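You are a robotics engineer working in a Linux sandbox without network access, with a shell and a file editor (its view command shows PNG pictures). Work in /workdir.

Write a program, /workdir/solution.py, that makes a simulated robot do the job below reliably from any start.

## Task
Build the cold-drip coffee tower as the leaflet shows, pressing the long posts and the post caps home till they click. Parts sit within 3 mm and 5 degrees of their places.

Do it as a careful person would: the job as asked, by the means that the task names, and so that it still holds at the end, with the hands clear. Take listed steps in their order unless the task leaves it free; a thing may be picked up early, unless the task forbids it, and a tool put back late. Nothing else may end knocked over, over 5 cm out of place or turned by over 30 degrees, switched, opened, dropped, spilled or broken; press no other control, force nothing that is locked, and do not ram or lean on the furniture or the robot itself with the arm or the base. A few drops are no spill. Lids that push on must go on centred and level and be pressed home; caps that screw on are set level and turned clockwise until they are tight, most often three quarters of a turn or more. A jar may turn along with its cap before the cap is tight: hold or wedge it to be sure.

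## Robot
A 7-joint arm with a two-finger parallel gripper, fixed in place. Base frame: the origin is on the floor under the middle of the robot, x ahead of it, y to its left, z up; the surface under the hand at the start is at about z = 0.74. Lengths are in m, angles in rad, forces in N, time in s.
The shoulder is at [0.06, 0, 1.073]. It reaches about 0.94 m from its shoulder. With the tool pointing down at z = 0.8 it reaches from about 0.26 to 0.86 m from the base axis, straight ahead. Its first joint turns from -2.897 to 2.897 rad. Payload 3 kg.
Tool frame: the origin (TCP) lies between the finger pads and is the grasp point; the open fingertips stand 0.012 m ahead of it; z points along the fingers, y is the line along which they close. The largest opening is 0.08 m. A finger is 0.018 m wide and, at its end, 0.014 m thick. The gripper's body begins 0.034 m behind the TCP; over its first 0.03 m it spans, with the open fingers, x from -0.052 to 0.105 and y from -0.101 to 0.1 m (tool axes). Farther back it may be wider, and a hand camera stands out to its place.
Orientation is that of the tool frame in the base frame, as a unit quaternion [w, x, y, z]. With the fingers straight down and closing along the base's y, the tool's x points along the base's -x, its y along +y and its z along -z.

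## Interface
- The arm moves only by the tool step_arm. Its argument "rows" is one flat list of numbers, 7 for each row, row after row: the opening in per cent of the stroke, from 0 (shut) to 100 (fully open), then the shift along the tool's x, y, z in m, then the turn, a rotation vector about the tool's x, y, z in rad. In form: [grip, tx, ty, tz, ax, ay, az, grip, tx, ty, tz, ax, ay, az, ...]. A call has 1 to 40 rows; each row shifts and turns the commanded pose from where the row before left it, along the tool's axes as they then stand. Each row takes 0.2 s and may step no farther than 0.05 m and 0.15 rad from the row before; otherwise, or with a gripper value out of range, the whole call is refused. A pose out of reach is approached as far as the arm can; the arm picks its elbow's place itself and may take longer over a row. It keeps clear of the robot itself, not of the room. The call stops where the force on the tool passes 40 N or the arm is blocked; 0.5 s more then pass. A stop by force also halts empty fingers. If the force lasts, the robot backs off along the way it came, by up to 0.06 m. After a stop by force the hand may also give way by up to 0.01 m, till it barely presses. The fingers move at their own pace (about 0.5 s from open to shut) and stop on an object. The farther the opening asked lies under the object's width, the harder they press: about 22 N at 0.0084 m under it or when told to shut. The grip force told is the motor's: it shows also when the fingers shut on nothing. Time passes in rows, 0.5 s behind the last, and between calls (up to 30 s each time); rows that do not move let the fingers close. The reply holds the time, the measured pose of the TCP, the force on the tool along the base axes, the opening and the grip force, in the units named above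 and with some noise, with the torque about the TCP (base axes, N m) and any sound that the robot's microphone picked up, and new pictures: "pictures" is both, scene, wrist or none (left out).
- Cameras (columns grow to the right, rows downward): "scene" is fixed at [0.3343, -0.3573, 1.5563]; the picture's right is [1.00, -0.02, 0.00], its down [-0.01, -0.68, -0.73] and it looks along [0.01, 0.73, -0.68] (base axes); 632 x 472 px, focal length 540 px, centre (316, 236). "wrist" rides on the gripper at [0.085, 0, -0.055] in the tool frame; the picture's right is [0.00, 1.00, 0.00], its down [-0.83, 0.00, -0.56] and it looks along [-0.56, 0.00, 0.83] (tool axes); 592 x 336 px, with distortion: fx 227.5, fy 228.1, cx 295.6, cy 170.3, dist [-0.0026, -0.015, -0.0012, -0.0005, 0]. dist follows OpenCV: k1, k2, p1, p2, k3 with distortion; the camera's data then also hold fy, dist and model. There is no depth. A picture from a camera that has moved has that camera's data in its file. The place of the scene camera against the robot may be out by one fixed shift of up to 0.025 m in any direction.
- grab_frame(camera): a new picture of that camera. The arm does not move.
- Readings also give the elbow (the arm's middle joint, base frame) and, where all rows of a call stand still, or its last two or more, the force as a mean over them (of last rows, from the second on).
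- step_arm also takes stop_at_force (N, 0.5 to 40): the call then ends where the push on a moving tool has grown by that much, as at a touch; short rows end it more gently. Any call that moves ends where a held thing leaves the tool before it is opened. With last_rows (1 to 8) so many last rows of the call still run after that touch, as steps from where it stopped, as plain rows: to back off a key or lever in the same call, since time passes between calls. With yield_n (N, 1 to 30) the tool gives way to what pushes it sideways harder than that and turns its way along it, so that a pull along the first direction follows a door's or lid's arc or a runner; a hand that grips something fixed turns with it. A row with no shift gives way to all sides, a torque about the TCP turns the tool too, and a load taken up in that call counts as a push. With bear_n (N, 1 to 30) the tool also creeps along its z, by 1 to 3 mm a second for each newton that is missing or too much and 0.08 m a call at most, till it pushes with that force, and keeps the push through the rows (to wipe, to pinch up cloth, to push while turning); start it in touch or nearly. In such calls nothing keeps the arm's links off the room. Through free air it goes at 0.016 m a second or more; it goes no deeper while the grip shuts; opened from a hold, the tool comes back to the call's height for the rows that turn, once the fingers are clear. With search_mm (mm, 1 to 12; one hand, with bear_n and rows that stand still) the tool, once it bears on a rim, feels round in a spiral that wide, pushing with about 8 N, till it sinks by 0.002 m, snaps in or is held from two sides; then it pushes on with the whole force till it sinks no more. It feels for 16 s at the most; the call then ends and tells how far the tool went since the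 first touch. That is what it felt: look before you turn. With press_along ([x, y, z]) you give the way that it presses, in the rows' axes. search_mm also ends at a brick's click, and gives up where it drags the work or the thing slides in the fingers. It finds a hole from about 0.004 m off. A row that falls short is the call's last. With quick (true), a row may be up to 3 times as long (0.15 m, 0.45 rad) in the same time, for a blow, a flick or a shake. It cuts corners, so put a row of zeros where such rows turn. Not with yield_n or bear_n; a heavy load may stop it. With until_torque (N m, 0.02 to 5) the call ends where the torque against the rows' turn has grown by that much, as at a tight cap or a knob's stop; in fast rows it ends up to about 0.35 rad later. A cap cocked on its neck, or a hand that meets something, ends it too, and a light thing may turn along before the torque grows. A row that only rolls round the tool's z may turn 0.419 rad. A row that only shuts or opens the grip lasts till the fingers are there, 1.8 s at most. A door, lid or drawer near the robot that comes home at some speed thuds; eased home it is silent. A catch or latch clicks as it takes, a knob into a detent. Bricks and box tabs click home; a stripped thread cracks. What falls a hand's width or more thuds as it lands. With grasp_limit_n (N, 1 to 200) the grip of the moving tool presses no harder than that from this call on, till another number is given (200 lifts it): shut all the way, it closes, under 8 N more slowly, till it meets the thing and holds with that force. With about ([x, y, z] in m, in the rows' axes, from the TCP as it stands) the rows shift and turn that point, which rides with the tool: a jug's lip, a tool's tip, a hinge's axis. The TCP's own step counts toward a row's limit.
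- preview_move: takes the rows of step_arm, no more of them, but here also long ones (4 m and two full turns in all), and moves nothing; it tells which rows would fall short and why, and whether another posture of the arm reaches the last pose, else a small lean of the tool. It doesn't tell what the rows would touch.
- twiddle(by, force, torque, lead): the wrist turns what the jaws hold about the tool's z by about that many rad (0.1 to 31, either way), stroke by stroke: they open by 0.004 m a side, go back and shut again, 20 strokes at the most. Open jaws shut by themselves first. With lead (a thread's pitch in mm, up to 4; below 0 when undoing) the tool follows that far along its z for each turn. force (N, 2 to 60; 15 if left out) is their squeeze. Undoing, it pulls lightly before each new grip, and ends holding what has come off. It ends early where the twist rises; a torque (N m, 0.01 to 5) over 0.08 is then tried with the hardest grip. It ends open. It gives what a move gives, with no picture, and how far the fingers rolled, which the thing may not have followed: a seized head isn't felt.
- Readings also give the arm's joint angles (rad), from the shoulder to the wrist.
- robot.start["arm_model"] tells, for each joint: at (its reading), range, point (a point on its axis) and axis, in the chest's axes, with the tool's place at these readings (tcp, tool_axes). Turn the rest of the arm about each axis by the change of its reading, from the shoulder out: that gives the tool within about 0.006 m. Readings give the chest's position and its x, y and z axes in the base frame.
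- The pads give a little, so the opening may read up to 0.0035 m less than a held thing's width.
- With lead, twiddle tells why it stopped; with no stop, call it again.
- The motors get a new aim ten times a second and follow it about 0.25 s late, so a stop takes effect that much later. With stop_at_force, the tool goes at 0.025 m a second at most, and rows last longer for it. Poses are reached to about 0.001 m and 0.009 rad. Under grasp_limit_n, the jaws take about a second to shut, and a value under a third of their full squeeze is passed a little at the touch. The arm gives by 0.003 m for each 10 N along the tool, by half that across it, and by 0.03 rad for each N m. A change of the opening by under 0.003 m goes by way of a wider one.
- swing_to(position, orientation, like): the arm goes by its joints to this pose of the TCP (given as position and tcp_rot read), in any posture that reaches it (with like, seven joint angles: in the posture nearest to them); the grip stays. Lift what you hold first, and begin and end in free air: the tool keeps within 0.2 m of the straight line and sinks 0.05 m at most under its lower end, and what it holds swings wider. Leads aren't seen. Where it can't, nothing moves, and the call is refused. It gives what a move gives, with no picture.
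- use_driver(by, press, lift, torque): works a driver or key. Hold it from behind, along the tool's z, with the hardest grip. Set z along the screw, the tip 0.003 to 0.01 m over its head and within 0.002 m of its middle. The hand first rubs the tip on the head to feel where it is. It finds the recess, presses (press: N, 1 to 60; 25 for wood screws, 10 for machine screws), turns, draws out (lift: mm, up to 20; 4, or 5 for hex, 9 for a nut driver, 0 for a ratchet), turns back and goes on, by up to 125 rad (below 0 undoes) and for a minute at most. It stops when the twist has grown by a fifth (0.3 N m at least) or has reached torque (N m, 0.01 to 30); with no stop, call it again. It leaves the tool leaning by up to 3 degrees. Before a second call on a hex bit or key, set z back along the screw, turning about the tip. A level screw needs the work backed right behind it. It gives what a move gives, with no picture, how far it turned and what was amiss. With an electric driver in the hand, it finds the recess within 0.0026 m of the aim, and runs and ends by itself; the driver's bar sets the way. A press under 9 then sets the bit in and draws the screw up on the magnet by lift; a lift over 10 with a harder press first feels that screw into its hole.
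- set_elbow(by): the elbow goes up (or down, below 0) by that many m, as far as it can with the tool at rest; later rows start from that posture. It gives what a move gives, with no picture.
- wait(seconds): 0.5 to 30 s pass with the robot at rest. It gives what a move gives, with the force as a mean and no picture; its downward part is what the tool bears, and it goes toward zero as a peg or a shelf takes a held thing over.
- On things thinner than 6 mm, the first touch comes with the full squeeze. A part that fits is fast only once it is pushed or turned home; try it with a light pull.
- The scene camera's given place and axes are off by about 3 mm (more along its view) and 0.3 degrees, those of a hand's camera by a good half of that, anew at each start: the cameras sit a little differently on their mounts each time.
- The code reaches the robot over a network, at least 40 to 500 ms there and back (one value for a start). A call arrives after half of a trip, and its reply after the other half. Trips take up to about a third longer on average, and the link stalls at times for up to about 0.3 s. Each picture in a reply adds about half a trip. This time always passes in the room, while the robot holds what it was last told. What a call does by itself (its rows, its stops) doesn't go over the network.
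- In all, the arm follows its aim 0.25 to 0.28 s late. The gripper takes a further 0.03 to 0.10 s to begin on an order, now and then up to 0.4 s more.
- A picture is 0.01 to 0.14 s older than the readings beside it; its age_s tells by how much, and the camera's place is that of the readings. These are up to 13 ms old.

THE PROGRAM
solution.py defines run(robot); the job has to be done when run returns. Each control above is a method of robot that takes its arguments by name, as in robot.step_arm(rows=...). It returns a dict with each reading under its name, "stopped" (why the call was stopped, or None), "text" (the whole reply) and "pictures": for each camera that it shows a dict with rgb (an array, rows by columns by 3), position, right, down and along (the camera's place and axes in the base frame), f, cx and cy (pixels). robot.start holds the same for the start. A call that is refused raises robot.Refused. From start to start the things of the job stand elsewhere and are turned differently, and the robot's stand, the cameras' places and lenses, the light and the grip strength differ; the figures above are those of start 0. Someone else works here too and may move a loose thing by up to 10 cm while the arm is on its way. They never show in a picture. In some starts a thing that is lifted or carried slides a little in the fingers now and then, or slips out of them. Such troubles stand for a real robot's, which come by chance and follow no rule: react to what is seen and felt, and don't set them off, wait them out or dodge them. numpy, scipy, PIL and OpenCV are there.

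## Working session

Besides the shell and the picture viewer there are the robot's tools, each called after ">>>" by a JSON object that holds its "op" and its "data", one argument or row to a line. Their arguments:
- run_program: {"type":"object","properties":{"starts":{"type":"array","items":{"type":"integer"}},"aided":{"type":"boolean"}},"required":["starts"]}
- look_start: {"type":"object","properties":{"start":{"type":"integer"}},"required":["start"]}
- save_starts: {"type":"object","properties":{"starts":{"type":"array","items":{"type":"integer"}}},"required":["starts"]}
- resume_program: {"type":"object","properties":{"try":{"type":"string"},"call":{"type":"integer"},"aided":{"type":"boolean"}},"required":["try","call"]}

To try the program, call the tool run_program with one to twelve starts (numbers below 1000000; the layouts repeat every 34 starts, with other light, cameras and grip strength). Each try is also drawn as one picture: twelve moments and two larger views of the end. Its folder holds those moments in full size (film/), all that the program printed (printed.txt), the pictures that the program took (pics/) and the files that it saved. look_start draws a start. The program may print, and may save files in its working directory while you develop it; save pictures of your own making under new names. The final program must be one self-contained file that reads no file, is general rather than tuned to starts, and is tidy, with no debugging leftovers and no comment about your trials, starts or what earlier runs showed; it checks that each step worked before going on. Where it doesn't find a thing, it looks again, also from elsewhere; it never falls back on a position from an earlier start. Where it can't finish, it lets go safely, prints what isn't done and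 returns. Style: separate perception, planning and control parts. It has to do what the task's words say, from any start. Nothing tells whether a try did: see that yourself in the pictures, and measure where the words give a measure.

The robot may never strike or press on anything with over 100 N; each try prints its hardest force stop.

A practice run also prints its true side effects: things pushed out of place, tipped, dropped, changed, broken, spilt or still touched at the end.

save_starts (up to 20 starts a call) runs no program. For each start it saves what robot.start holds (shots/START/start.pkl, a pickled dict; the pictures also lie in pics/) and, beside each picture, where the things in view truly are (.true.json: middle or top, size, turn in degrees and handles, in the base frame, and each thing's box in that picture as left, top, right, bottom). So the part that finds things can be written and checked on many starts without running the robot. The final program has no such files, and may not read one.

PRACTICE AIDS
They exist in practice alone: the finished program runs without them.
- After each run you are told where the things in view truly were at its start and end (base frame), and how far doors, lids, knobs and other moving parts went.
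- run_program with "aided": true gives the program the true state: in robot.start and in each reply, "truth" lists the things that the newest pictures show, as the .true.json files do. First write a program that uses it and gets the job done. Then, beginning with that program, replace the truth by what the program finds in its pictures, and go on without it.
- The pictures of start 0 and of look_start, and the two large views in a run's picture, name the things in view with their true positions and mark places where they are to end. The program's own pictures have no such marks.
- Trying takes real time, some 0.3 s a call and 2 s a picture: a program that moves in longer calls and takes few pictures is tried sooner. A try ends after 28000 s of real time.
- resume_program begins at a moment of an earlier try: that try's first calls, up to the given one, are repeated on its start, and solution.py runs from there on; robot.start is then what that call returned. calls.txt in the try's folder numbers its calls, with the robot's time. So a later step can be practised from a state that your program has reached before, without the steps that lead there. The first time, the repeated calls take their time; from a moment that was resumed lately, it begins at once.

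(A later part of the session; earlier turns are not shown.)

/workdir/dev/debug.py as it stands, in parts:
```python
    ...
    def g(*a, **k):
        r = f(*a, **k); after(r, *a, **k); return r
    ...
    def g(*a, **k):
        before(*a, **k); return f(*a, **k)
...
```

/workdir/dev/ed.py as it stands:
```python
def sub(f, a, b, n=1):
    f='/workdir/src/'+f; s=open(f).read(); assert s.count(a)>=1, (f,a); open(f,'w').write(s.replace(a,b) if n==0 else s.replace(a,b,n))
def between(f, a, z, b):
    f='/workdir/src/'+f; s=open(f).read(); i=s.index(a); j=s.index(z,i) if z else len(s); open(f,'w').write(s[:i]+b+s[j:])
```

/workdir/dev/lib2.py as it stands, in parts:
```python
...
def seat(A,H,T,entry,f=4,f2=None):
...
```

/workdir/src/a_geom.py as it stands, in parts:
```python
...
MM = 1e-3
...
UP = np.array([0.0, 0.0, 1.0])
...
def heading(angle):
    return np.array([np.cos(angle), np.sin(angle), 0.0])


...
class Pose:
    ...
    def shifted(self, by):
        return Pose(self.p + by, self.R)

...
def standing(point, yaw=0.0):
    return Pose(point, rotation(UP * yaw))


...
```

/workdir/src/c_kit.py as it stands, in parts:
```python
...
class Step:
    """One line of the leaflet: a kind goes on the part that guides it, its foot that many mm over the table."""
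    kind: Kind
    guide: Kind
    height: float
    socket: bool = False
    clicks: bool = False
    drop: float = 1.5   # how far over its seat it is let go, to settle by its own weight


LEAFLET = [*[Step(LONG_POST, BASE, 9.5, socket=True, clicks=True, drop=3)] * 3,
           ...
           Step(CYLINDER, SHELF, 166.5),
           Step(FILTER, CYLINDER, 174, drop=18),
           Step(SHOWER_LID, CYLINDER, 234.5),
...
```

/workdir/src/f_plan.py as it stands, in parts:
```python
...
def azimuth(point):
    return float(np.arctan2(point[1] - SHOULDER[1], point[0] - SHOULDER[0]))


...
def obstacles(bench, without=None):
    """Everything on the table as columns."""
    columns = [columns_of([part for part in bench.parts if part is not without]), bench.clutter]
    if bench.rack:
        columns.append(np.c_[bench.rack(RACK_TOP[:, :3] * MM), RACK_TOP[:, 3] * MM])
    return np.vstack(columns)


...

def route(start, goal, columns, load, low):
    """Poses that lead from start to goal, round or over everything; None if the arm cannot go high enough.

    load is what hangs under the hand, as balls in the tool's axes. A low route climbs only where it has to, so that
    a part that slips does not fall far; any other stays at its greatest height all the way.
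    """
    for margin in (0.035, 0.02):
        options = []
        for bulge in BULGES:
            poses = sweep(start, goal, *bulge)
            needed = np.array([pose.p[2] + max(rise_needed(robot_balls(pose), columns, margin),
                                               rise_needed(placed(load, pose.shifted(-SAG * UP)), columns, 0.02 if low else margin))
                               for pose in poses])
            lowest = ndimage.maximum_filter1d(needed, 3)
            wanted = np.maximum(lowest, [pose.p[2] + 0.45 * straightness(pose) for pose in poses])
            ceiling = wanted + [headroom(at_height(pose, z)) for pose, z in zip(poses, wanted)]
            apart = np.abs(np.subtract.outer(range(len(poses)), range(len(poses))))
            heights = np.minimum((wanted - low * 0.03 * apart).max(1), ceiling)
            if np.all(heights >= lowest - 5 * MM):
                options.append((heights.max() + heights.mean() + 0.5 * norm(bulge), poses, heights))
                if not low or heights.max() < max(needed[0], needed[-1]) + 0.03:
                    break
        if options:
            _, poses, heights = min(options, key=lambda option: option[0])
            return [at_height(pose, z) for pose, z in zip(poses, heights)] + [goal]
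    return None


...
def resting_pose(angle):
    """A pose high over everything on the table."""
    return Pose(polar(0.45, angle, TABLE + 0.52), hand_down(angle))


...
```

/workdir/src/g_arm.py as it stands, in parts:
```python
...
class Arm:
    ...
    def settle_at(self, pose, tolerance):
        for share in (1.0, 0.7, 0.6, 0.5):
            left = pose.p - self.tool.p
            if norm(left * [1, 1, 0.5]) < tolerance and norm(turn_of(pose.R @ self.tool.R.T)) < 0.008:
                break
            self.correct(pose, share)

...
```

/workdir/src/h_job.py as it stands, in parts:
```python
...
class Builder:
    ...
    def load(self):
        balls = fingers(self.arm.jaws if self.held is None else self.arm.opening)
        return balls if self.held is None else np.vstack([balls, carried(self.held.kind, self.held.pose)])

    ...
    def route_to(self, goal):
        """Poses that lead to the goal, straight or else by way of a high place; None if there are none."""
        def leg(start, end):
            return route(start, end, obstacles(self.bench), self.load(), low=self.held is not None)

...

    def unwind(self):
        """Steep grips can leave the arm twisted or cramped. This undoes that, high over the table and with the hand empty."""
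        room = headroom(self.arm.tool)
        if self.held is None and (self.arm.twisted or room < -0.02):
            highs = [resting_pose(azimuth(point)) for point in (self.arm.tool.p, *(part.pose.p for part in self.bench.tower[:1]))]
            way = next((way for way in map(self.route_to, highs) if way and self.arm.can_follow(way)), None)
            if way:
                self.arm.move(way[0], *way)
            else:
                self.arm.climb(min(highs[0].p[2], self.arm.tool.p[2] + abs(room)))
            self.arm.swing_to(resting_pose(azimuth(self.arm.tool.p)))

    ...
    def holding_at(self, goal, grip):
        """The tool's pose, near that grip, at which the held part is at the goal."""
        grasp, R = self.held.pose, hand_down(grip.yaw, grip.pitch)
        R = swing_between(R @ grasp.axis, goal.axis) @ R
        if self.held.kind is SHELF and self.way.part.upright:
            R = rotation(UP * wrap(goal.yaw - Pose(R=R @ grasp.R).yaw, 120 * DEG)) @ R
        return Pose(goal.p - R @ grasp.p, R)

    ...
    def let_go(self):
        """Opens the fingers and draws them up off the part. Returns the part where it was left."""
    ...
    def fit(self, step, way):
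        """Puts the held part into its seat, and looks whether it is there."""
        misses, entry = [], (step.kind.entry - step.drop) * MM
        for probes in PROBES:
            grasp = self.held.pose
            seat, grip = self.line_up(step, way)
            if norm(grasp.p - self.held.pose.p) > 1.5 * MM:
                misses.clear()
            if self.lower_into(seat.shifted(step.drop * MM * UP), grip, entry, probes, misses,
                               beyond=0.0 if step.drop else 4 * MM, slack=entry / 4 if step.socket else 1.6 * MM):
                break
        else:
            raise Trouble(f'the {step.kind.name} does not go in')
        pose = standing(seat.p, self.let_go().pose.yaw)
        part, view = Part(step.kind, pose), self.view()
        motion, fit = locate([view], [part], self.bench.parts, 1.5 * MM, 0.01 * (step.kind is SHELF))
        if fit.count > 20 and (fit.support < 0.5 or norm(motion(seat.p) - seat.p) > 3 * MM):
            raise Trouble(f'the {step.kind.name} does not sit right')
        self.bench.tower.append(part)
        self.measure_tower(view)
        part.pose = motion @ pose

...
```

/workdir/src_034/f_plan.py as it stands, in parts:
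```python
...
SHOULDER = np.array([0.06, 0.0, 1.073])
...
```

```bash
cd /workdir && cat > dev/offs.py <<'EOF'
import re,glob,sys,numpy as np
np.set_printoptions(precision=1,suppress=True,linewidth=200)
num=lambda s:np.array(s.split(),float)
R={}
for f in sorted(sum([glob.glob(f'runs/{r}_*/log.txt') for r in sys.argv[1].split(',')],[])):
    for blk in open(f).read().split('TAKE ')[1:]:
        m=re.match(r'(.*?) call .* at \[(.*?)\] lean 0 pitch (-?\d+)->(-?\d+) turn (-?\d+)->(-?\d+).* goal \[(.*?)\]',blk)
        if not m or 'TROUBLE' in blk or num(m[7])[2]<1: continue
        k=m[1]; g=num(m[7]); a=np.arctan2(g[1],g[0]-60)+np.radians(float(m[6])); A=np.array([[np.cos(a),np.sin(a)],[-np.sin(a),np.cos(a)]])
        loc=re.findall(r'locate '+k+r' \[(.*?)\] sup ([\d.]+)',blk); tw=re.findall(r'locate tower\d+ \[(.*?)\]',blk); ih=re.findall(r'firm \[.*?\] foot \[(.*?)\]',blk); ft=re.findall(r'feel .* foot \[(.*?)\]',blk)
        if len(loc)<2: continue
        R.setdefault(k,[]).append(np.r_[A@num(loc[-1][0])[:2],A@num(tw[-1])[:2],A@num(tw[0])[:2],sum(num(x) for x in ih)[:2],A@(num(ft[-1])-g-[*num(tw[0])[:2],0])[:2]])
        if k in sys.argv[2:]: print(f.split('/')[1],R[k][-1],m[3],m[6],loc[-1][1])
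print('part after (along camera, left); tower after; tower before; in-hand foot (tool x,y); last foot - goal')
for k,v in R.items(): print('%-17s'%k,np.mean(v,0),'sd',np.std(v,0))
EOF
python dev/offs.py 038 "filter disc"; python dev/offs.py 034,035,038 | tail -12
```

```text
038_start112 [-0.8  0.8 -0.4  0.3 -0.4 -0.2  1.4 -0.8 -0.   1. ] 20 -3 0.69
038_start113 [-1.  -0.2 -0.1 -0.   0.1  0.2 -0.4  0.4  0.3 -0.7] 0 -2 0.69
038_start114 [-1.9 -0.7  0.2  0.   0.   0.  -1.  -0.4 -1.5 -0.5] 10 -1 0.79
038_start115 [-0.  -0.4 -0.1 -0.  -0.1 -0.1  0.1 -0.2  0.6  1.2] 0 -5 0.83
038_start116 [-1.5  0.5  0.3  0.3 -0.2 -0.3  0.5  0.5 -1.3  0.3] 0 -4 0.63
038_start117 [-1.1  0.8  0.   0.   0.2 -0.3  0.5  0.  -0.3  0.8] 0 1 0.60
038_start118 [ 0.2 -2.   0.1 -0.  -0.2 -0.1  0.  -0.1  0.1 -1.4] 0 2 0.75
038_start119 [-0.8  0.5 -0.2  0.1  0.2  0.1 -0.8  0.1  0.6  0.5] 0 2 0.71
038_start120 [-1.4 -1.9 -0.3  0.2 -0.3 -0.3  0.3 -0.3 -0.3  0.1] 0 2 0.74
038_start122 [-1.9  0.2 -0.3  0.3  0.2 -0.1  0.1 -0.4 -0.6 -0.4] 0 2 0.69
038_start126 [-0.5 -0.  -0.3  0.2  0.1 -0.2  0.   0.   0.5 -0.8] 0 2 0.77
038_start132 [-2.4  0.5  0.4  0.   0.4 -0.   0.   0.1  0.4 -0.3] -20 1 0.66
part after (along camera, left); tower after; tower before; in-hand foot (tool x,y); last foot - goal
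long post         [ 0.2  0.1  0.1 -0.  -0.   0.  -0.3 -0.  -0.  -0.1] sd [0.4 0.4 0.2 0.3 0.2 0.2 0.7 1.  0.6 0.4]
glass carafe      [-0.5 -0.2 -0.   0.  -0.  -0.  -0.5  0.1  0.3 -0.2] sd [0.6 0.6 0.2 0.3 0.2 0.2 0.7 0.8 0.7 0.6]
funnel lid        [-0.3 -0.1 -0.1 -0.1  0.   0.4 -0.4  0.3  0.   0.1] sd [0.4 0.5 0.1 0.2 0.2 0.3 1.2 0.9 0.6 0.7]
round shelf       [-0.2 -0.2 -0.2 -0.2  0.1  0.2  0.1 -0.   0.  -0.1] sd [0.5 0.4 0.5 0.4 0.3 0.3 0.8 0.8 0.7 0.6]
grounds cylinder  [-0.7  0.1 -0.  -0.  -0.1  0.1 -0.2  0.2 -0.3  0.3] sd [0.5 0.5 0.2 0.2 0.3 0.2 0.8 0.9 0.3 0.5]
filter disc       [-1.1 -0.2 -0.1  0.1 -0.  -0.1  0.1 -0.1 -0.1 -0. ] sd [0.7 0.9 0.3 0.1 0.2 0.1 0.6 0.3 0.7 0.8]
shower lid        [-0.3 -0.1 -0.1 -0.1  0.1  0.   0.2  0.3 -0.1  0.1] sd [0.6 0.3 0.2 0.1 0.3 0.1 0.7 0.7 0.7 0.6]
short post        [-0.4  0.2 -0.  -0.   0.  -0.1 -0.2  0.   0.  -0.1] sd [0.6 0.5 0.2 0.2 0.4 0.2 0.9 0.8 0.5 0.6]
post cap          [-0.2  0.2  0.   0.   0.   0.1 -0.7  0.4  0.4  0.1] sd [0.5 0.5 0.3 0.2 0.4 0.4 0.8 0.7 0.6 0.7]
water flask       [ 0.  -0.1  0.  -0.1  0.1  0.   0.8  0.2 -0.3  0.2] sd [0.9 0.5 0.2 0.2 0.4 0.3 0.7 0.8 0.9 0.6]
flask lid         [ 0.   0.   0.  -0.1 -0.1  0.1 -0.   0.4  0.2  0.1] sd [0.4 0.6 0.2 0.2 0.3 0.2 0.5 0.9 0.4 0.6]
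valve needle      [-0.7  0.2 -0.1  0.   0.1 -0.1 -0.4 -0.2  0.3  0.4] sd [1.  1.2 0.3 0.4 0.2 0.2 0.9 1.4 1.1 1.4]
long post         [ 0.2  0.1  0.1 -0.  -0.   0.  -0.2 -0.2  0.   0. ] sd [0.3 0.4 0.2 0.2 0.3 0.2 0.7 0.9 0.6 0.6]
glass carafe      [-0.7 -0.1 -0.   0.1 -0.1  0.  -0.4  0.1  0.1 -0.1] sd [0.6 0.5 0.2 0.3 0.4 0.4 0.8 0.7 0.6 0.5]
funnel lid        [-0.4 -0.1 -0.1 -0.1  0.   0.3 -0.1  0.3 -0.1 -0.1] sd [0.5 0.5 0.2 0.2 0.3 0.3 1.4 0.9 0.6 0.5]
round shelf       [-0.  -0.2 -0.  -0.2  0.1  0.1  0.  -0.2  0.1 -0. ] sd [0.6 0.4 0.5 0.4 0.3 0.3 0.9 0.8 0.7 0.5]
grounds cylinder  [-0.4 -0.1 -0.1 -0.1  0.   0.  -0.   0.1 -0.   0.1] sd [0.5 0.4 0.2 0.2 0.3 0.2 0.7 0.8 0.5 0.5]
filter disc       [-1.2  0.1 -0.1  0.   0.  -0.1  0.2 -0.  -0.2 -0.1] sd [0.7 0.9 0.2 0.2 0.2 0.2 0.7 0.6 0.7 0.7]
shower lid        [-0.4 -0.2 -0.2 -0.1  0.1  0.1  0.   0.2 -0.1  0. ] sd [0.6 0.4 0.3 0.2 0.2 0.2 0.7 0.7 0.5 0.6]
short post        [-0.5  0.3 -0.  -0.   0.  -0.  -0.2 -0.1  0.1  0.2] sd [0.7 0.6 0.2 0.2 0.3 0.3 0.9 0.8 0.7 0.7]
post cap          [-0.1 -0.   0.  -0.  -0.1  0.1 -0.6  0.3  0.4  0.1] sd [0.5 0.4 0.3 0.2 0.4 0.3 0.7 0.8 0.6 0.6]
water flask       [ 0.1 -0.1  0.  -0.1  0.2  0.1  0.8  0.2  0.1  0.1] sd [0.7 0.6 0.2 0.2 0.3 0.3 0.7 0.7 0.7 0.5]
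flask lid         [-0.  -0.   0.1 -0.1 -0.2  0.1 -0.1  0.2  0.2  0.1] sd [0.5 0.5 0.3 0.2 0.4 0.2 0.5 0.9 0.4 0.5]
valve needle      [-0.6  0.6 -0.   0.2  0.  -0.2 -0.4 -0.6  0.4  0.7] sd [0.9 1.  0.3 0.3 0.4 0.3 0.7 1.1 1.2 1.1]
```

```bash
cd /workdir/dev && cat > /tmp/e5.py <<'EOF'
from ed import *
sub('f_plan.py','def route(start, goal, columns, load, low):','def route(start, goal, columns, load, low, slack=5 * MM):')
sub('f_plan.py','''any other stays at its greatest height all the way.
''','''any other stays at its greatest height all the way. Where the arm is at full
    stretch, the route may stay under the height wanted by as much as slack.
''')
sub('f_plan.py','lowest - 5 * MM):','lowest - slack):')
between('h_job.py','''        def leg(start, end):''','''    def unwind(''','''        start, columns, load = self.arm.aim, obstacles(self.bench), self.load()
        high = resting_pose(azimuth(start.p + goal.p - SHOULDER))
        for slack, stops in product((5 * MM, 11 * MM, 17 * MM), ([start, goal], [start, high, goal])):
            legs = [route(a, b, columns, load, self.held is not None, slack) for a, b in zip(stops, stops[1:])]
            if all(legs):
                return list(chain(*legs))
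        return None

''')
sub('c_kit.py','''    drop: float = 1.5   # how far over its seat it is let go, to settle by its own weight
''','''    drop: float = 1.5   # how far over its seat it is let go, to settle by its own weight
    lead: float = 0     # for a part that nothing guides as it falls: how far ahead of the hand it is aimed
''')
sub('c_kit.py','174, drop=18)','174, drop=18, lead=1)')
sub('h_job.py','''        pose = standing(seat.p, self.let_go().pose.yaw)
''','''        if step.lead:
            aim = seat.shifted((step.drop * UP + step.lead * heading(grip.yaw)) * MM)
            self.arm.settle_at(self.holding_at(aim, grip), 0.4 * MM)
        pose = standing(seat.p, self.let_go().pose.yaw)
''')
EOF
PYTHONPATH=. python /tmp/e5.py; cd ..; cat dev/plan.py
```

```text
import sys,time; sys.path.insert(0,'/workdir/dev')
from P import *
import os
def hull_spots(B):
    C=Chart([],B.tower[0].pose.p,.7); C.laid=lambda *a:(np.zeros((C.size,C.size)),np.zeros((C.size,C.size))); return C.table_points(B.parts)
def seen_spots(run,B):
    corr=loadv(run,20).state['corr']; V=[loadv(run,n) for n in list(range(7))+list(range(7,17,2))+[17,18,19]]
    for v in V: v.camera=v.given.nudged(corr)
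    return Chart(V,B.tower[0].pose.p,.7).table_points(loadv(run,20).tower+loadv(run,20).loose)
def bench_of(s):
    f=f'/workdir/dev/bench/{s%34}.pkl'
    T=fulltruth(s); B=Bench(); b=T['tower base'][0]; B.tower=[Part(BASE,standing(b.p,b.yaw+90*DEG))]
    B.rack=standing(flat(T['short post'][1].p)+UP*TABLE,T['short post'][1].yaw); B.loose=racked(B.rack,RACK_SLOTS)
    for k in KINDS[1:]:
        if not k.raised: B.loose+=[Part(k,standing(P.p,P.yaw+90*DEG)) for P in T[k.name]]
    if os.path.exists(f):
        d=pickle.load(open(f,'rb')); B.clutter=d['clutter']; B.loose=[p for p in B.loose if p.kind is not CAP]+[Part(CAP,standing(p)) for n,p in d['parts'] if n=='post cap']
    B.spots=hull_spots(B)
    while sum(p.kind is CAP for p in B.loose)<3: B.loose.append(Part(CAP,standing(free_poses(Part(CAP,Pose()),[Pose()],B,1)[0].p)))
    return B
def bench_from(run,n):
    v=loadv(run,n); st=v.state; B=Bench(); B.tower,B.loose=v.tower,v.loose; B.clutter=st['clutter']; B.spots=st['spots'] if np.shape(st['spots'])[1]==4 else seen_spots(run,B); B.rack=Pose(*st['rack']); B.slots=[(KN[k],u,w) for k,u,w in st['slots']]
    return B
def nm(k): return k.name[:2]+k.name.split()[1][:2]
class Dry(Builder):
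    """The job's logic with no robot."""
    def __init__(s,B): s.bench=B; s.changed=True; s.held=None; s.o=[]; s.arm=type('A',(),dict(clicks=99))(); s.tall=[]
    def choose(s,ways): return next(iter(ways),None)
    def take(s,way):
        s.bench.remove(way.part); s.way=way; g=way.path[0].inverse()@way.part.pose
        top=max((p@g).p[2] for p in way.path)-TABLE; s.tall.append(top) if way.part.kind is LONG_POST else 0
        s.tag=f'{nm(way.part.kind)}:{way.take.pitch/DEG:.0f}'+(f'>{way.put.pitch/DEG:.0f}h{way.take.hold.height:.0f}' if not way.part.upright else '')+f'/{way.cost:.0f}'
    def set_down(s,goal,grip,slot=None): s.bench.add(Part(s.way.part.kind,goal)); s.o.append(('LAY ' if goal.lean>1 else 'STAND ')+s.tag)
    def fit(s,step,way):
        s.bench.tower.append(Part(step.kind,way.goal.shifted(-step.drop*MM*UP)))
        if abs(way.take.pitch)>.4 or way.cost>25 or not way.part.upright: s.o.append(s.tag)
    def shove(s,part):
        for _,tool,end in shoves(part,s.bench):
            shift=end.p-tool.p
            s.o.append('SHOVE %.0f pitch %.0f'%(norm(shift)*1e3,attitude(tool)[1]/DEG)); part.pose=part.pose.shifted(shift-unit(shift)*.018); s.changed=True; return True
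        return False
    def review(s,p): s.changed=True
    def search(s): pass
    def press(s,*a): pass
    def secure(s): pass
    def go(s,stop=20):
        t=time.time()
        try:
            for _ in range(40):
                if len(s.bench.tower)<stop: s.advance(steps_left(s.bench.tower)[0])
        except (Trouble,Lost) as e: s.o.append(f'FAIL {e}')
        return ', '.join(s.o)+' | '+' '.join('%.0f'%(z*1e3) for z in s.tall)+' | %.0fs'%(time.time()-t)
if __name__=='__main__':
  for s in map(int,sys.argv[1:]):
    B=bench_of(s); print(s,'r%.2f'%outreach(B.tower[0].pose.p),Dry(B).go(),flush=True)
```

```bash
cd /workdir; ls; wc -l src/*.py; cat dev/mk.sh; cat /tmp/e5.py | head -120
```

```text
dev
pics
runs
shots
solution.py
src
src_026
src_031
src_034
start0
view
   120 src/a_geom.py
    85 src/b_shape.py
   196 src/c_kit.py
   200 src/d_view.py
   571 src/e_find.py
   573 src/f_plan.py
   150 src/g_arm.py
   488 src/h_job.py
  2383 total
#!/bin/bash
cd /workdir; cat src/*.py dev/debug.py $@ > solution.py; python -c "import solution" && echo built
from ed import *
sub('f_plan.py','def route(start, goal, columns, load, low):','def route(start, goal, columns, load, low, slack=5 * MM):')
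sub('f_plan.py','''any other stays at its greatest height all the way.
''','''any other stays at its greatest height all the way. Where the arm is at full
    stretch, the route may stay under the height wanted by as much as slack.
''')
sub('f_plan.py','lowest - 5 * MM):','lowest - slack):')
between('h_job.py','''        def leg(start, end):''','''    def unwind(''','''        start, columns, load = self.arm.aim, obstacles(self.bench), self.load()
        high = resting_pose(azimuth(start.p + goal.p - SHOULDER))
        for slack, stops in product((5 * MM, 11 * MM, 17 * MM), ([start, goal], [start, high, goal])):
            legs = [route(a, b, columns, load, self.held is not None, slack) for a, b in zip(stops, stops[1:])]
            if all(legs):
                return list(chain(*legs))
        return None

''')
sub('c_kit.py','''    drop: float = 1.5   # how far over its seat it is let go, to settle by its own weight
''','''    drop: float = 1.5   # how far over its seat it is let go, to settle by its own weight
    lead: float = 0     # for a part that nothing guides as it falls: how far ahead of the hand it is aimed
''')
sub('c_kit.py','174, drop=18)','174, drop=18, lead=1)')
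sub('h_job.py','''        pose = standing(seat.p, self.let_go().pose.yaw)
''','''        if step.lead:
            aim = seat.shifted((step.drop * UP + step.lead * heading(grip.yaw)) * MM)
            self.arm.settle_at(self.holding_at(aim, grip), 0.4 * MM)
        pose = standing(seat.p, self.let_go().pose.yaw)
''')
```

```bash
cd /workdir; cat src/f_plan.py
```

```text
# ============================================================== planning

UPPER_ARM, FOREARM = 0.3266, 0.3928
SHORTEST_REACH, LONGEST_REACH = 0.213, 0.712   # from the shoulder to the wrist
ELBOW_ROOM = 0.01
WRIST_TURN = (-100 * DEG, 195 * DEG)
FINGERTIP, FINGER_HALF_WIDTH = 12 * MM, 9 * MM
HAND_CAMERA = np.array([0.085, 0, -0.055])
SIDES = (20, -95, 135)   # turns of the hand, in degrees, that show a thing from all round


def polar(radius, angle, z):
    return flat(SHOULDER) + radius * heading(angle) + z * UP


def azimuth(point):
    return float(np.arctan2(point[1] - SHOULDER[1], point[0] - SHOULDER[0]))


def outreach(point):
    return norm(flat(point - SHOULDER))


def attitude(tool):
    """The hand's yaw, counted from straight away from the shoulder, and its pitch."""
    yaw = np.arctan2(-tool.R[0, 1], tool.R[1, 1])
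    middle = np.mean(WRIST_TURN)
    return middle + wrap(yaw - azimuth(tool.p) - middle), float(np.arcsin(tool.axis @ heading(yaw)))


@lru_cache(maxsize=256)
def arm_joints(tool):
    """Where the wrist and the elbow are, with the elbow up, and the wrist's hinge, which points to the arm's left."""
    behind = tool.p - 0.207 * tool.axis
    hinge = left = heading(azimuth(behind) + np.pi / 2)
    for _ in range(3):
        wrist = behind - 0.088 * unit(cross(tool.axis, hinge))
        span, line = min(norm(wrist - SHOULDER), LONGEST_REACH), unit(wrist - SHOULDER)
        along = (UPPER_ARM ** 2 - FOREARM ** 2 + span ** 2) / (2 * span)
        elbow = SHOULDER + along * line + np.sqrt(max(UPPER_ARM ** 2 - along ** 2, 0)) * unit(UP - line * line[2])
        hinge = cross(unit(wrist - elbow), tool.axis)
        hinge = unit(hinge * np.sign(hinge @ left) + 0.1 * left)
    return wrist, elbow, hinge


def wrist_bend(tool):
    """The sine of the angle from the forearm down to the hand."""
    wrist, elbow, hinge = arm_joints(tool)
    return cross(unit(wrist - elbow), tool.axis) @ hinge


def straightness(tool):
    """Above zero where a slanted hand comes so nearly into line with the forearm that the wrist may flip over."""
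    return max(0.45 - wrist_bend(tool), 0) * min(np.hypot(*tool.axis[:2]) / 0.35, 1)


def elbow_room(tool):
    """How much nearer to the shoulder the wrist could come, at this pose and all the way up from it."""
    wrist = arm_joints(tool)[0]
    return np.hypot(outreach(wrist), max(wrist[2] - SHOULDER[2], 0)) - SHORTEST_REACH


def headroom(tool):
    """How far the arm can raise the tool from this pose; below zero if it has to be lower, or cannot be taken."""
    wrist = arm_joints(tool)[0]
    across, up = outreach(wrist), wrist[2] - SHOULDER[2]
    if wrist_bend(tool) < -0.25 or not 0.13 < across < LONGEST_REACH or elbow_room(tool) < 0:
        return -1.0
    half = np.sqrt(LONGEST_REACH ** 2 - across ** 2)
    return half - up if up > -half else -1.0


def lattice(xs, ys, zs, radius=0):
    return np.array([(x, y, z, radius) for x in xs for y in ys for z in zs]) * MM


# The hand as balls (x, y, z, radius) in the tool's axes: body, black box, camera, bracket and last link.
HAND = np.vstack([lattice((-20, 0, 20), np.linspace(-101, 101, 19), (-34,)),
                  lattice((-24, 24), np.linspace(-101, 101, 9), (-65, -95)),
                  lattice((-52, -36), (-16, 0, 16), (-43, -78)),
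                  lattice((72, 88, 105), (-12, 0, 12), (-47, -78)),
                  lattice((50,), (0,), (-85,), 12),
                  lattice((0,), (0,), (-140, -175, -210, -245), 52)])
# The wrist and the forearm as balls (toward the elbow, along the wrist's hinge, radius).
LIMB = np.array([(0, -5, 58), (0, 35, 58), (0, 78, 58), (60, 85, 52), (120, 75, 55), (180, 35, 68), (250, 0, 75)]) * MM


def fingers(opening):
    return np.vstack([lattice((-9, 9), side * (opening / MM / 2 + np.array(thickness)), (z,))
                      for side in (-1, 1) for z, thickness in ((12, (0, 14)), (-6, (17,)), (-22, (26,)))])


def carried(kind, grasp):
    """A held part as balls in the tool's axes. grasp is the part's pose in those axes."""
    rim = np.array([0 * UP] + [kind.radius * heading(angle) for angle in np.arange(16) * np.pi / 8])
    points = np.vstack([rim, rim[::2] + kind.height * UP, np.linspace(0, kind.height, 6)[:, None] * UP])
    return np.c_[grasp(points), np.zeros(len(points))]


def placed(balls, tool):
    return np.hstack([tool(balls[:, :3]), balls[:, 3:]])


def robot_balls(tool):
    """The hand, the wrist and the forearm as balls in the room."""
    wrist, elbow, hinge = arm_joints(tool)
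    limb = wrist + LIMB[:, :2] @ [unit(elbow - wrist), hinge]
    return np.vstack([placed(HAND, tool), np.c_[limb, LIMB[:, 2]]])


def columns_of(parts):
    """Parts as upright columns (x, y, top, radius) that enclose them."""
    columns = [np.zeros((0, 4))]
    for part in parts:
        corners = part.kind.corners
        if part.pose.lean < 2 * DEG:
            rings = [(r, z) for r, z in corners if np.sum((corners[:, 0] >= r) & (corners[:, 1] >= z)) == 1]
        else:
            rings = [*corners, *((corners[:, 0].max(), z) for z in np.arange(0.02, part.kind.height - 0.02, 0.012))]
        columns.append([(*(part.pose(UP * z) + r * np.sin(part.pose.lean) * UP), r) for r, z in rings])
    return np.vstack(columns)


def obstacles(bench, without=None):
    """Everything on the table as columns."""
    columns = [columns_of([part for part in bench.parts if part is not without]), bench.clutter]
    if bench.rack:
        columns.append(np.c_[bench.rack(RACK_TOP[:, :3] * MM), RACK_TOP[:, 3] * MM])
    return np.vstack(columns)


def gaps(balls, columns):
    """For each ball and column: how far the ball's middle is beside the column, and how far above it."""
    return (cdist(balls[:, :2], columns[:, :2]) - columns[:, 3]).clip(0), balls[:, 2:3] - columns[:, 2]


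def clearances(balls, columns):
    beside, above = gaps(balls, columns)
    return (np.sqrt(beside ** 2 + above.clip(0) ** 2) - balls[:, 3:]).min(0)


def rise_needed(balls, columns, margin):
    beside, above = gaps(balls, columns)
    bulge = (balls[:, 3:] + margin) ** 2 - beside ** 2
    return float(np.max(np.sqrt(bulge[bulge > 0]) - above[bulge > 0], initial=0))


SAG = 5 * MM   # more room under a load, which may slide down in the fingers
BULGES = sorted([*product((0, 0.05, -0.05, 0.1, -0.1), repeat=2), (0.2, 0.2)], key=norm)


def sweep(start, goal, early, late):
    """Poses from start to goal, level with the lower of the two, on a curve that bulges toward the robot early and late."""
    (turn, pitch), (last_turn, last_pitch) = attitude(start), attitude(goal)
    chord = flat(goal.p - start.p)
    length = norm(chord) + norm([early, late])
    count = int(max(length / 0.025, abs(last_turn - turn) / 0.12, abs(last_pitch - pitch) / 0.1)) + 3
    inward = unit(np.cross(UP, chord))
    inward *= np.sign(inward @ (SHOULDER - start.p))
    poses = []
    for share in np.linspace(0, 1, count)[1:-1]:
        point = start.p + share * chord + (early + share * (late - early)) * np.sin(np.pi * share) * inward
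        radius = max(outreach(point), min(0.32, outreach(start.p), outreach(goal.p)))
        pose = Pose(polar(radius, azimuth(point), min(start.p[2], goal.p[2])),
                    hand_down(azimuth(point) + turn + share * (last_turn - turn), pitch + share * (last_pitch - pitch)))
        poses.append(pose.shifted(max(ELBOW_ROOM - elbow_room(pose), 0) * heading(azimuth(point))))
    return [start, *poses, goal]


def route(start, goal, columns, load, low, slack=5 * MM):
    """Poses that lead from start to goal, round or over everything; None if the arm cannot go high enough.

    load is what hangs under the hand, as balls in the tool's axes. A low route climbs only where it has to, so that
    a part that slips does not fall far; any other stays at its greatest height all the way. Where the arm is at full
    stretch, the route may stay under the height wanted by as much as slack.
    """
    for margin in (0.035, 0.02):
        options = []
        for bulge in BULGES:
            poses = sweep(start, goal, *bulge)
            needed = np.array([pose.p[2] + max(rise_needed(robot_balls(pose), columns, margin),
                                               rise_needed(placed(load, pose.shifted(-SAG * UP)), columns, 0.02 if low else margin))
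                               for pose in poses])
            lowest = ndimage.maximum_filter1d(needed, 3)
            wanted = np.maximum(lowest, [pose.p[2] + 0.45 * straightness(pose) for pose in poses])
            ceiling = wanted + [headroom(at_height(pose, z)) for pose, z in zip(poses, wanted)]
            apart = np.abs(np.subtract.outer(range(len(poses)), range(len(poses))))
            heights = np.minimum((wanted - low * 0.03 * apart).max(1), ceiling)
            if np.all(heights >= lowest - slack):
                options.append((heights.max() + heights.mean() + 0.5 * norm(bulge), poses, heights))
                if not low or heights.max() < max(needed[0], needed[-1]) + 0.03:
                    break
        if options:
            _, poses, heights = min(options, key=lambda option: option[0])
            return [at_height(pose, z) for pose, z in zip(poses, heights)] + [goal]
    return None


@dataclass
class Grip:
    """How the hand stands when it holds a part. With a skew, a lying part swivels by that angle as the fingers close."""
    yaw: float
    pitch: float
    hold: Hold
    skew: float = 0.0

    @property
    def depth(self):
        """How far the fingers reach under the tool's origin."""
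        return FINGERTIP * np.cos(self.pitch) + FINGER_HALF_WIDTH * abs(np.sin(self.pitch))

    @property
    def width(self):
        return self.hold.width * MM

    @property
    def slant_cost(self):
        return (self.pitch / (20 * DEG)) ** 2 + abs(self.skew) / (3 * DEG)

    def opening(self, gap):
        """The opening that leaves this gap on either side of the part."""
        return self.width / np.cos(self.skew) + 2 * FINGERTIP * abs(np.tan(self.skew)) + 2 * gap

    def on(self, part):
        """The tool's pose for this grip on a part. The fingers stay clear of what it rests on."""
        R, axis = hand_down(self.yaw, self.pitch), part.pose.axis
        lift = self.hold.height * MM - FINGERTIP * R[:, 2] @ axis + FINGER_HALF_WIDTH * abs(R[:, 0] @ axis)
        point = part.pose(lift * UP) + self.hold.offset * MM * R[:, 1]
        floor = max(TABLE, part.lowest, point[2] - part.kind.radius / max(np.sin(part.pose.lean), 0.01))
        return Pose(point + max(floor + 2 * MM + self.depth - point[2], 0) * UP, R)

    def grasp(self, part):
        """The pose that the part will have in the tool's axes."""
        return squared_up(part.kind, self.on(part).inverse() @ part.pose)


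YAWS = np.arange(36) * 10 * DEG
PITCHES = np.array([0, 10, -10, 20, -20, 27, -27, 34, -34, 42, -42]) * DEG
SLANTS, STEEPEST = np.arange(-180, 180, 4) * DEG, 66 * DEG
SKEWS = np.array([12, -12, 24, -24, 36, -36, 48, -48]) * DEG
RELEASE_GAP, HOVER, LIFT = 4 * MM, 12 * MM, 30 * MM
UNDER_SHELF = TABLE + 0.16
EASY = 24   # the cost up to which a fallen part is set upright straight away


def jaw_gap(part):
    """The room between a part and each finger on the way down. Fallen parts tend to lie close to other things."""
    return 9 * MM if part.upright else 4.5 * MM


def grips_for(pose, slant, hold, skew=0.0):
    """The grips in which the fingers close level, and meet a part in this pose at that slant to its axis."""
    if np.sin(pose.lean) < np.sin(UPRIGHT):
        options = [] if skew else [(pose.yaw + YAWS, wrap(slant - np.pi * (pose.axis[2] < 0)))]
    else:
        toward = np.arctan2(pose.axis[1], pose.axis[0]) + skew
        options = [([toward], wrap(slant - pose.lean)), ([toward + np.pi], wrap(slant + pose.lean))]
    return [Grip(yaw, pitch, hold, skew) for yaws, pitch in options if abs(pitch) < STEEPEST for yaw in yaws]


def grip_choices(part, level):
    """The slants, holds and skews worth trying on a part; level says that it is upright and is to stay so."""
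    if level:
        return list(product(PITCHES, part.kind.holds, [0.0]))
    holds = part.kind.holds + part.kind.spare
    return [*product(SLANTS, holds, [0.0]), *product(SLANTS[::3], holds, SKEWS if part.kind.slender else ())]


def can_slide(part, pose, others):
    """Whether a lying part can slide or swing to this pose without running into anything."""
    spine = np.array([(0, 0, z, part.kind.radius) for z in np.linspace(0, part.kind.height, 12)])
    before, *after = (clearances(placed(spine, between(part.pose, pose, share)), others) for share in (0, 0.5, 1))
    return np.all(np.min(after, 0) > np.minimum(before - 3 * MM, 0))


def way_out(part, tower):
    """The level shift, along its own length, that takes a fallen part out from under the tower's shelves."""
    if part.upright or not any(other.kind is SHELF and other.pose.p[2] > part.middle[2] for other in tower):
        return 0 * UP
    spine = flat(part.pose(np.linspace(0, part.kind.height, 12)[:, None] * UP) - tower[0].pose.p)
    outward = unit(flat(part.pose.axis))
    outward *= np.sign(outward @ spine.mean(0))
    if np.linalg.norm(spine, axis=1).min() > SHELF.radius + part.kind.radius + 2 * MM:
        return 0 * UP
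    return next((length * outward for length in np.arange(0, 0.3, 0.005)
                 if np.linalg.norm(spine + length * outward, axis=1).min() > SHELF.radius + part.kind.radius + 0.012), 0 * UP)


def grip_cost(part, grip, others, gap, rise, shunned=()):
    """How awkward and how tight a grip on a part is; infinite if it cannot be had.

    The hand has to be able to rise that far from it, and then far enough to take the part over its neighbours.
    shunned are poses of the tool at which something went wrong before.
    """
    tool = grip.on(part)
    turn = attitude(tool)[0]
    if not WRIST_TURN[0] <= turn <= WRIST_TURN[1] or headroom(tool) < rise or elbow_room(tool) < ELBOW_ROOM:
        return np.inf
    body, tips = robot_balls(tool), placed(fingers(grip.opening(gap)), tool.shifted(5 * MM * UP))
    beside_part = placed(body, part.pose.inverse())
    beside_part[:, 2] = np.where(beside_part[:, 2] < 0, part.kind.height - beside_part[:, 2], beside_part[:, 2])
    play = 10 * MM * min(abs(grip.pitch), 0.4)
    clear = np.concatenate([np.minimum(clearances(body, others) - play, clearances(tips, others)),
                            clearances(beside_part, columns_of([Part(part.kind, Pose())])) - play,
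                            [(body[:, 2] - body[:, 3]).min() - TABLE - play]])
    if clear.min() < 2 * MM or grip.skew and not can_slide(part, tool @ grip.grasp(part), others):
        return np.inf
    load = placed(carried(part.kind, grip.grasp(part)), tool)
    if headroom(tool) < rise_needed(np.vstack([body, load]) if all(clearances(load, others) > 0) else body, others, 0.02):
        return np.inf
    tight = 8 * np.sort(np.exp(-clear / (7 * MM)))[-5:].sum()
    stretched = np.exp((norm(arm_joints(tool)[0] - SHOULDER) - LONGEST_REACH) / 0.01)
    tried = sum(6 * np.exp(-(norm(pose.p - tool.p) / 0.06) ** 2 - (norm(pose.R - tool.R) / 0.6) ** 2) for pose in shunned)
    lever = 25 * norm(flat(tool.p - part.middle)) * (not part.upright)
    return tight + stretched + tried + lever + (turn / np.pi) ** 2 + 40 * straightness(tool) + grip.slant_cost


@dataclass
class Transfer:
    """A part, where it is to go, the grips at both ends, and the tool's way between them."""
    part: Part
    goal: Pose
    take: Grip
    put: Grip
    cost: float
    path: list


def close_to(columns, point):
    return columns[np.hypot(*(columns[:, :2] - point[:2]).T) < 0.45]


def can_take(part, bench):
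    near = close_to(obstacles(bench, part), part.middle)
    return any(np.isfinite(grip_cost(part, grip, near, jaw_gap(part), 0.04))
               for choice in grip_choices(part, part.upright) for grip in grips_for(part.pose, *choice))


def transfers(part, goal, bench):
    """The ways to move a part to a goal, the best first: one for each hold and each slant of the fingers to the part."""
    kind, columns, arrived = part.kind, obstacles(bench, part), Part(part.kind, goal)
    here, there = close_to(columns, part.middle), close_to(columns, goal.p)
    level, out = part.upright and arrived.upright, way_out(part, bench.tower)
    freed = Part(kind, part.pose.shifted(out + LIFT * UP))
    pairs = [(grips_for(part.pose, slant, hold, skew), grips_for(goal, slant, hold)) for slant, hold, skew in grip_choices(part, level)]
    choices = [(sum(min(grip.slant_cost for grip in grips) for grips in pair), *pair) for pair in pairs if all(pair)]
    found = []
    for least, takes, puts in [*sorted(choices, key=lambda choice: choice[0]), (np.inf, [], [])]:
        while found and found[0][0] < least + 1:
            cost, take, put = found.pop(0)
            path = route(take.on(part).shifted(out), put.on(arrived), columns, carried(kind, take.grasp(part)), low=True)
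            if path:
                yield Transfer(part, goal, take, put, cost, [take.on(part), take.on(part).shifted(out), *path])
        costs = [grip_cost(part, grip, here, jaw_gap(part), 0.04, bench.shunned)
                 if not out.any() or np.isfinite(grip_cost(freed, grip, here, 0, 0)) else np.inf for grip in takes]
        if np.isfinite(costs).any():
            rise = kind.entry * MM + HOVER
            costs = np.add.outer(costs, [grip_cost(arrived, grip, there, RELEASE_GAP, rise, bench.shunned) for grip in puts])
            if kind is SHELF and level:
                costs[np.subtract.outer(range(len(takes)), range(len(puts))) % (len(YAWS) // 3) > 0] = np.inf
            i, j = np.unravel_index(np.argmin(costs), costs.shape)
            if np.isfinite(costs[i, j]):
                found = sorted([*found, (costs[i, j], takes[i], puts[j])], key=lambda option: option[0])


def ways_to_fit(step, bench):
    """The ways to do a step. A fallen part goes first, then those near the tower, which hinders more as it grows."""
    parts = [part for part in bench.loose if part.kind is step.kind and (part.upright or step.kind is not SHELF)]
    for part in sorted(parts, key=lambda part: (part.upright, norm(part.pose.p - bench.tower[0].pose.p))):
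        for seat in sorted(seats(step, bench.tower), key=lambda pose: -norm(pose.p - part.pose.p)):
            yield from transfers(part, seat.shifted(step.drop * MM * UP), bench)


def imagined(bench, gone=(), come=()):
    """The bench as it would be without some of its loose parts, and with others."""
    other = copy(bench)
    other.loose = [part for part in bench.loose if part not in gone] + list(come)
    return other


def stranded(bench):
    """The parts that the hand could not bring to the tower from where they are when their turn comes."""
    future, found = bench, []
    for step in steps_left(bench.tower):
        way = next(ways_to_fit(step, future), None)
        part = way.part if way else next((part for part in future.loose if part.kind is step.kind), None)
        if part and not way:
            found.append(part)
        future = imagined(future, gone=[part])
        future.tower = future.tower + [Part(step.kind, seats(step, future.tower)[0])]
    return found


def in_the_way(part, bench):
    """The fewest of its neighbours that have to go before the hand can get at a part."""
    others = sorted((other for other in bench.loose if other is not part and other.kind.stands),
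                    key=lambda other: norm(flat(other.middle - part.middle)) - other.kind.radius)[:4]
    groups = (group for count in range(4) for group in combinations(others, count))
    return next((group for group in groups if can_take(part, imagined(bench, gone=group))), ())


def free_poses(part, shapes, bench, most):
    """Clear places within easy reach for a part in one of these poses about the origin, the best first."""
    columns, spots, table = obstacles(bench, part), bench.spots[:, :3], KDTree(bench.spots[:, :2])
    shy = [bench.tower[0], *(other for other in bench.loose if not other.upright and other is not part)]
    ease = np.min([np.hypot(*(spots - other.middle).T[:2]) for other in shy], 0).clip(0, 0.28)
    ease -= 0.4 * np.abs(np.hypot(*(spots - SHOULDER).T[:2]) - 0.54)
    options = []
    for shape in shapes:
        room = np.full(len(spots), 0.06)
        for x, y, _, radius in columns_of([Part(part.kind, shape)]):
            off, nearest = table.query(spots[:, :2] + [x, y])
            room = np.minimum(room, gaps(np.c_[spots + [x, y, 0], room], columns)[0].min(1) - radius)
            room = np.minimum(room, bench.spots[nearest, 3] - off - radius - 0.015)
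        options += [(2 * free + easy, shape.shifted(spot)) for spot, free, easy in zip(spots, room, ease) if free > 0.012]
    best = [part.pose]
    for _, pose in sorted(options, key=lambda option: -option[0]):
        if len(best) <= most and all(norm(pose.p - other.p) + 0.08 * norm(pose.axis - other.axis) > 0.05 for other in best):
            best.append(pose)
    return best[1:]


def ways_to_stand(part, bench):
    """The ways to stand a part in a clear place."""
    if part.kind.stands and can_take(part, bench):
        for pose in free_poses(part, [standing((0, 0, 0), part.pose.yaw)], bench, 8):
            yield from transfers(part, pose, bench)


def onward_cost(part, bench):
    """How awkward it is to set a fallen part upright: on the table, or else in its seat if that is ready."""
    step = next(step for step in steps_left(bench.tower) if step.kind is part.kind)
    ready = any(other.kind is step.guide for other in bench.tower)
    way = next(chain(ways_to_stand(part, bench), transfers(part, seats(step, bench.tower)[0], bench) if ready else ()), None)
    return way.cost if way else np.inf


def ways_to_lay(part, bench):
    """The ways to lay a fallen part in a clear place from which it is easier to set upright."""
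    kind = part.kind
    if part.upright or kind is SHELF or not can_take(part, bench):
        return
    shapes = [pointing(kind.radius * UP - kind.height / 2 * heading(yaw), heading(yaw)) for yaw in YAWS[::3]]
    awkward = []
    for pose in free_poses(part, shapes, bench, 30):
        laid = Part(kind, pose)
        way = next(transfers(part, pose, bench), None)
        cost = onward_cost(laid, imagined(bench, gone=[part], come=[laid])) if way else np.inf
        if cost < EASY:
            yield way
        elif way:
            awkward.append((cost, way))
    yield from (way for _, way in sorted(awkward, key=lambda option: option[0]))


def clear_sideways(tool, lower, whole):
    """Whether the hand can get to this pose from the side with shut fingers. lower leaves out the shelves and their load."""
    body = robot_balls(tool)
    high = body[body[:, 2] + body[:, 3] > UNDER_SHELF]
    return (headroom(tool) > 0 and clearances(placed(fingers(0), tool), lower).min() > 1 * MM
            and min(clearances(body, lower).min(), clearances(high, whole).min()) > 6 * MM)


def shoves(part, bench):
    """The ways to push a lying rod lengthwise with the shut fingers so that it can be taken.

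    Each is three poses of the tool: where it comes down, behind the rod, and at the end of the push.
    """
    kind, table = part.kind, KDTree(bench.spots[:, :2])
    if np.sin(part.pose.lean) < 0.9 or not kind.slender:
        return
    stump = copy(bench)
    stump.tower = [other for other in bench.tower if other.pose.p[2] < UNDER_SHELF]
    lower, whole, with_part = obstacles(stump, part), obstacles(bench, part), obstacles(bench)
    grips = [Grip(yaw, pitch, Hold(3.5, 0)) for pitch in np.arange(-42, 43, 7) * DEG for yaw in YAWS]
    for length, side in product(np.arange(20, 140, 15) * MM, (1, -1)):
        ahead = side * unit(flat(part.pose.axis))
        moved = Part(kind, part.pose.shifted(length * ahead))
        off, nearest = table.query((moved.middle + 0.03 * ahead)[:2])
        if (bench.spots[nearest, 3] - off < 0.03 or not can_slide(part, moved.pose, lower)
                or not can_take(moved, imagined(bench, gone=[part], come=[moved]))):
            continue
        behind = flat(part.middle) + TABLE * UP - (kind.height / 2 + 0.03) * ahead
        outward = cross(UP, ahead) * np.sign(cross(UP, ahead) @ (behind - bench.tower[0].pose.p))
        for out in (0.005, 0.03, 0.06):
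            spot = Part(CAP, standing(behind + out * outward))
            costs = [grip_cost(spot, grip, with_part, 0, 0.04, bench.shunned) for grip in grips]
            for index in np.argsort(costs)[:np.isfinite(costs).sum()]:
                down = grips[index].on(spot)
                start = down.shifted((0.005 - out) * outward)
                end = start.shifted((length + 0.018) * ahead)
                if all(clear_sideways(between(start, pose, share), lower, whole)
                       for pose in (end, down) for share in np.linspace(1, 0, 10)):
                    yield down, start, end
                    break


def pressing_pose(part, bench):
    """A pose in which the shut fingertips rest on top of a part, or None."""
    grips = [Grip(yaw, pitch, Hold(part.kind.height / MM, 0)) for pitch in PITCHES for yaw in YAWS[::2]]
    columns = obstacles(bench, part)
    costs = [grip_cost(part, grip, columns, 0.0, 0.01, bench.shunned) for grip in grips]
    tool = grips[np.argmin(costs)].on(part)
    return tool.shifted(-FINGERTIP * flat(tool.axis)) if np.isfinite(min(costs)) else None


def pillar_tops(tower):
    """The topmost part over each of the base's sockets, the one added last first."""
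    pillars = [[part for part in tower[1:] if norm(flat(part.pose.p - socket)) < 0.02] for socket in tower[0].pose(SOCKETS * MM)]
    return sorted((pillar[-1] for pillar in pillars if pillar), key=tower.index, reverse=True)


def backdrop_shift(way, hover, tower):
    """Where to hold a part, from over its seat, so that both stand out in a picture."""
    if way.part.kind is LONG_POST and way.part.upright:
        return flat(tower[0].pose.p - way.goal.p)
    return -2 * way.put.hold.offset * MM * hover.R[:, 1]


def next_probe(misses):
    """Where an opening most likely is (along, across), given the offsets at which a part caught on its rim."""
    grid = np.dstack(np.meshgrid(*[np.arange(-16, 17) * 0.5 * MM] * 2))
    chance = np.exp(-0.5 * ((grid / [3 * MM, 2 * MM]) ** 2).sum(2))
    for miss in misses:
        chance *= 1 - 0.9 * np.exp(-(np.linalg.norm(grid - miss, axis=2) / (1.3 * MM)) ** 4)
    return grid.reshape(-1, 2)[np.argmax(ndimage.gaussian_filter(chance, 1.5))]


def within_reach(pose):
    """The pose, or one nearer to the robot if the arm cannot stretch that far."""
    while headroom(pose) < 0 and outreach(pose.p) > 0.5:
        pose = pose.shifted(-0.01 * heading(azimuth(pose.p)))
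    return pose


def resting_pose(angle):
    """A pose high over everything on the table."""
    return Pose(polar(0.45, angle, TABLE + 0.52), hand_down(angle))


def survey_poses(base, turned=0.0):
    """Rows of places from which the hand camera sees the whole table round the base, the outer row last."""
    rows = [(0.33, -10, (-36, 0, 36)), (np.clip(outreach(base) - 0.1, 0.42, 0.55), 0, (45, 15, -15, -45)),
            (min(outreach(base) + 0.08, 0.72), 0, (-44, -22, 0, 22, 44))]
    return [[Pose(polar(radius, azimuth(base) + turn * DEG, TABLE + 0.32),
                  hand_down(azimuth(base) + turn * DEG + turned, pitch * DEG))
             for turn in turns] for radius, pitch, turns in rows]


def pose_toward(point, height, turn, back=0.03):
    spot = point - back * heading(azimuth(point) + turn * DEG)
    return Pose(polar(max(outreach(spot), 0.32), azimuth(spot), TABLE + height), hand_down(azimuth(spot) + turn * DEG))


def poses_round(point, height):
    """Three poses from which the hand camera looks at a point, each from another side."""
    return [pose_toward(point, height, turn) for turn in SIDES]


def poses_close_to(point, columns):
    """Poses on three sides of a point, each with as near and as free a view of it as the things round it allow."""
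    def rated(turn, back, aside):
        pose = within_reach(pose_toward(point, point[2] - TABLE + 0.15 + back / 2, turn + aside, back))
        pose = pose.shifted(rise_needed(robot_balls(pose), columns, 0.04) * UP)
        beside, above = gaps(np.linspace(point, pose(HAND_CAMERA), 20), columns)
        hidden = ((beside == 0) & (above < 0)).any(1).mean()
        feasible = headroom(pose) >= 0 and WRIST_TURN[0] <= (turn + aside) * DEG <= WRIST_TURN[1]
        return norm(pose(HAND_CAMERA) - point) + hidden + abs(aside) / 1000 + (not feasible), pose

    return [min((rated(turn, back, aside) for back in (0.03, 0.08, 0.13, 0.18) for aside in range(-50, 51, 25)),
                key=lambda option: option[0])[1] for turn in SIDES]
```

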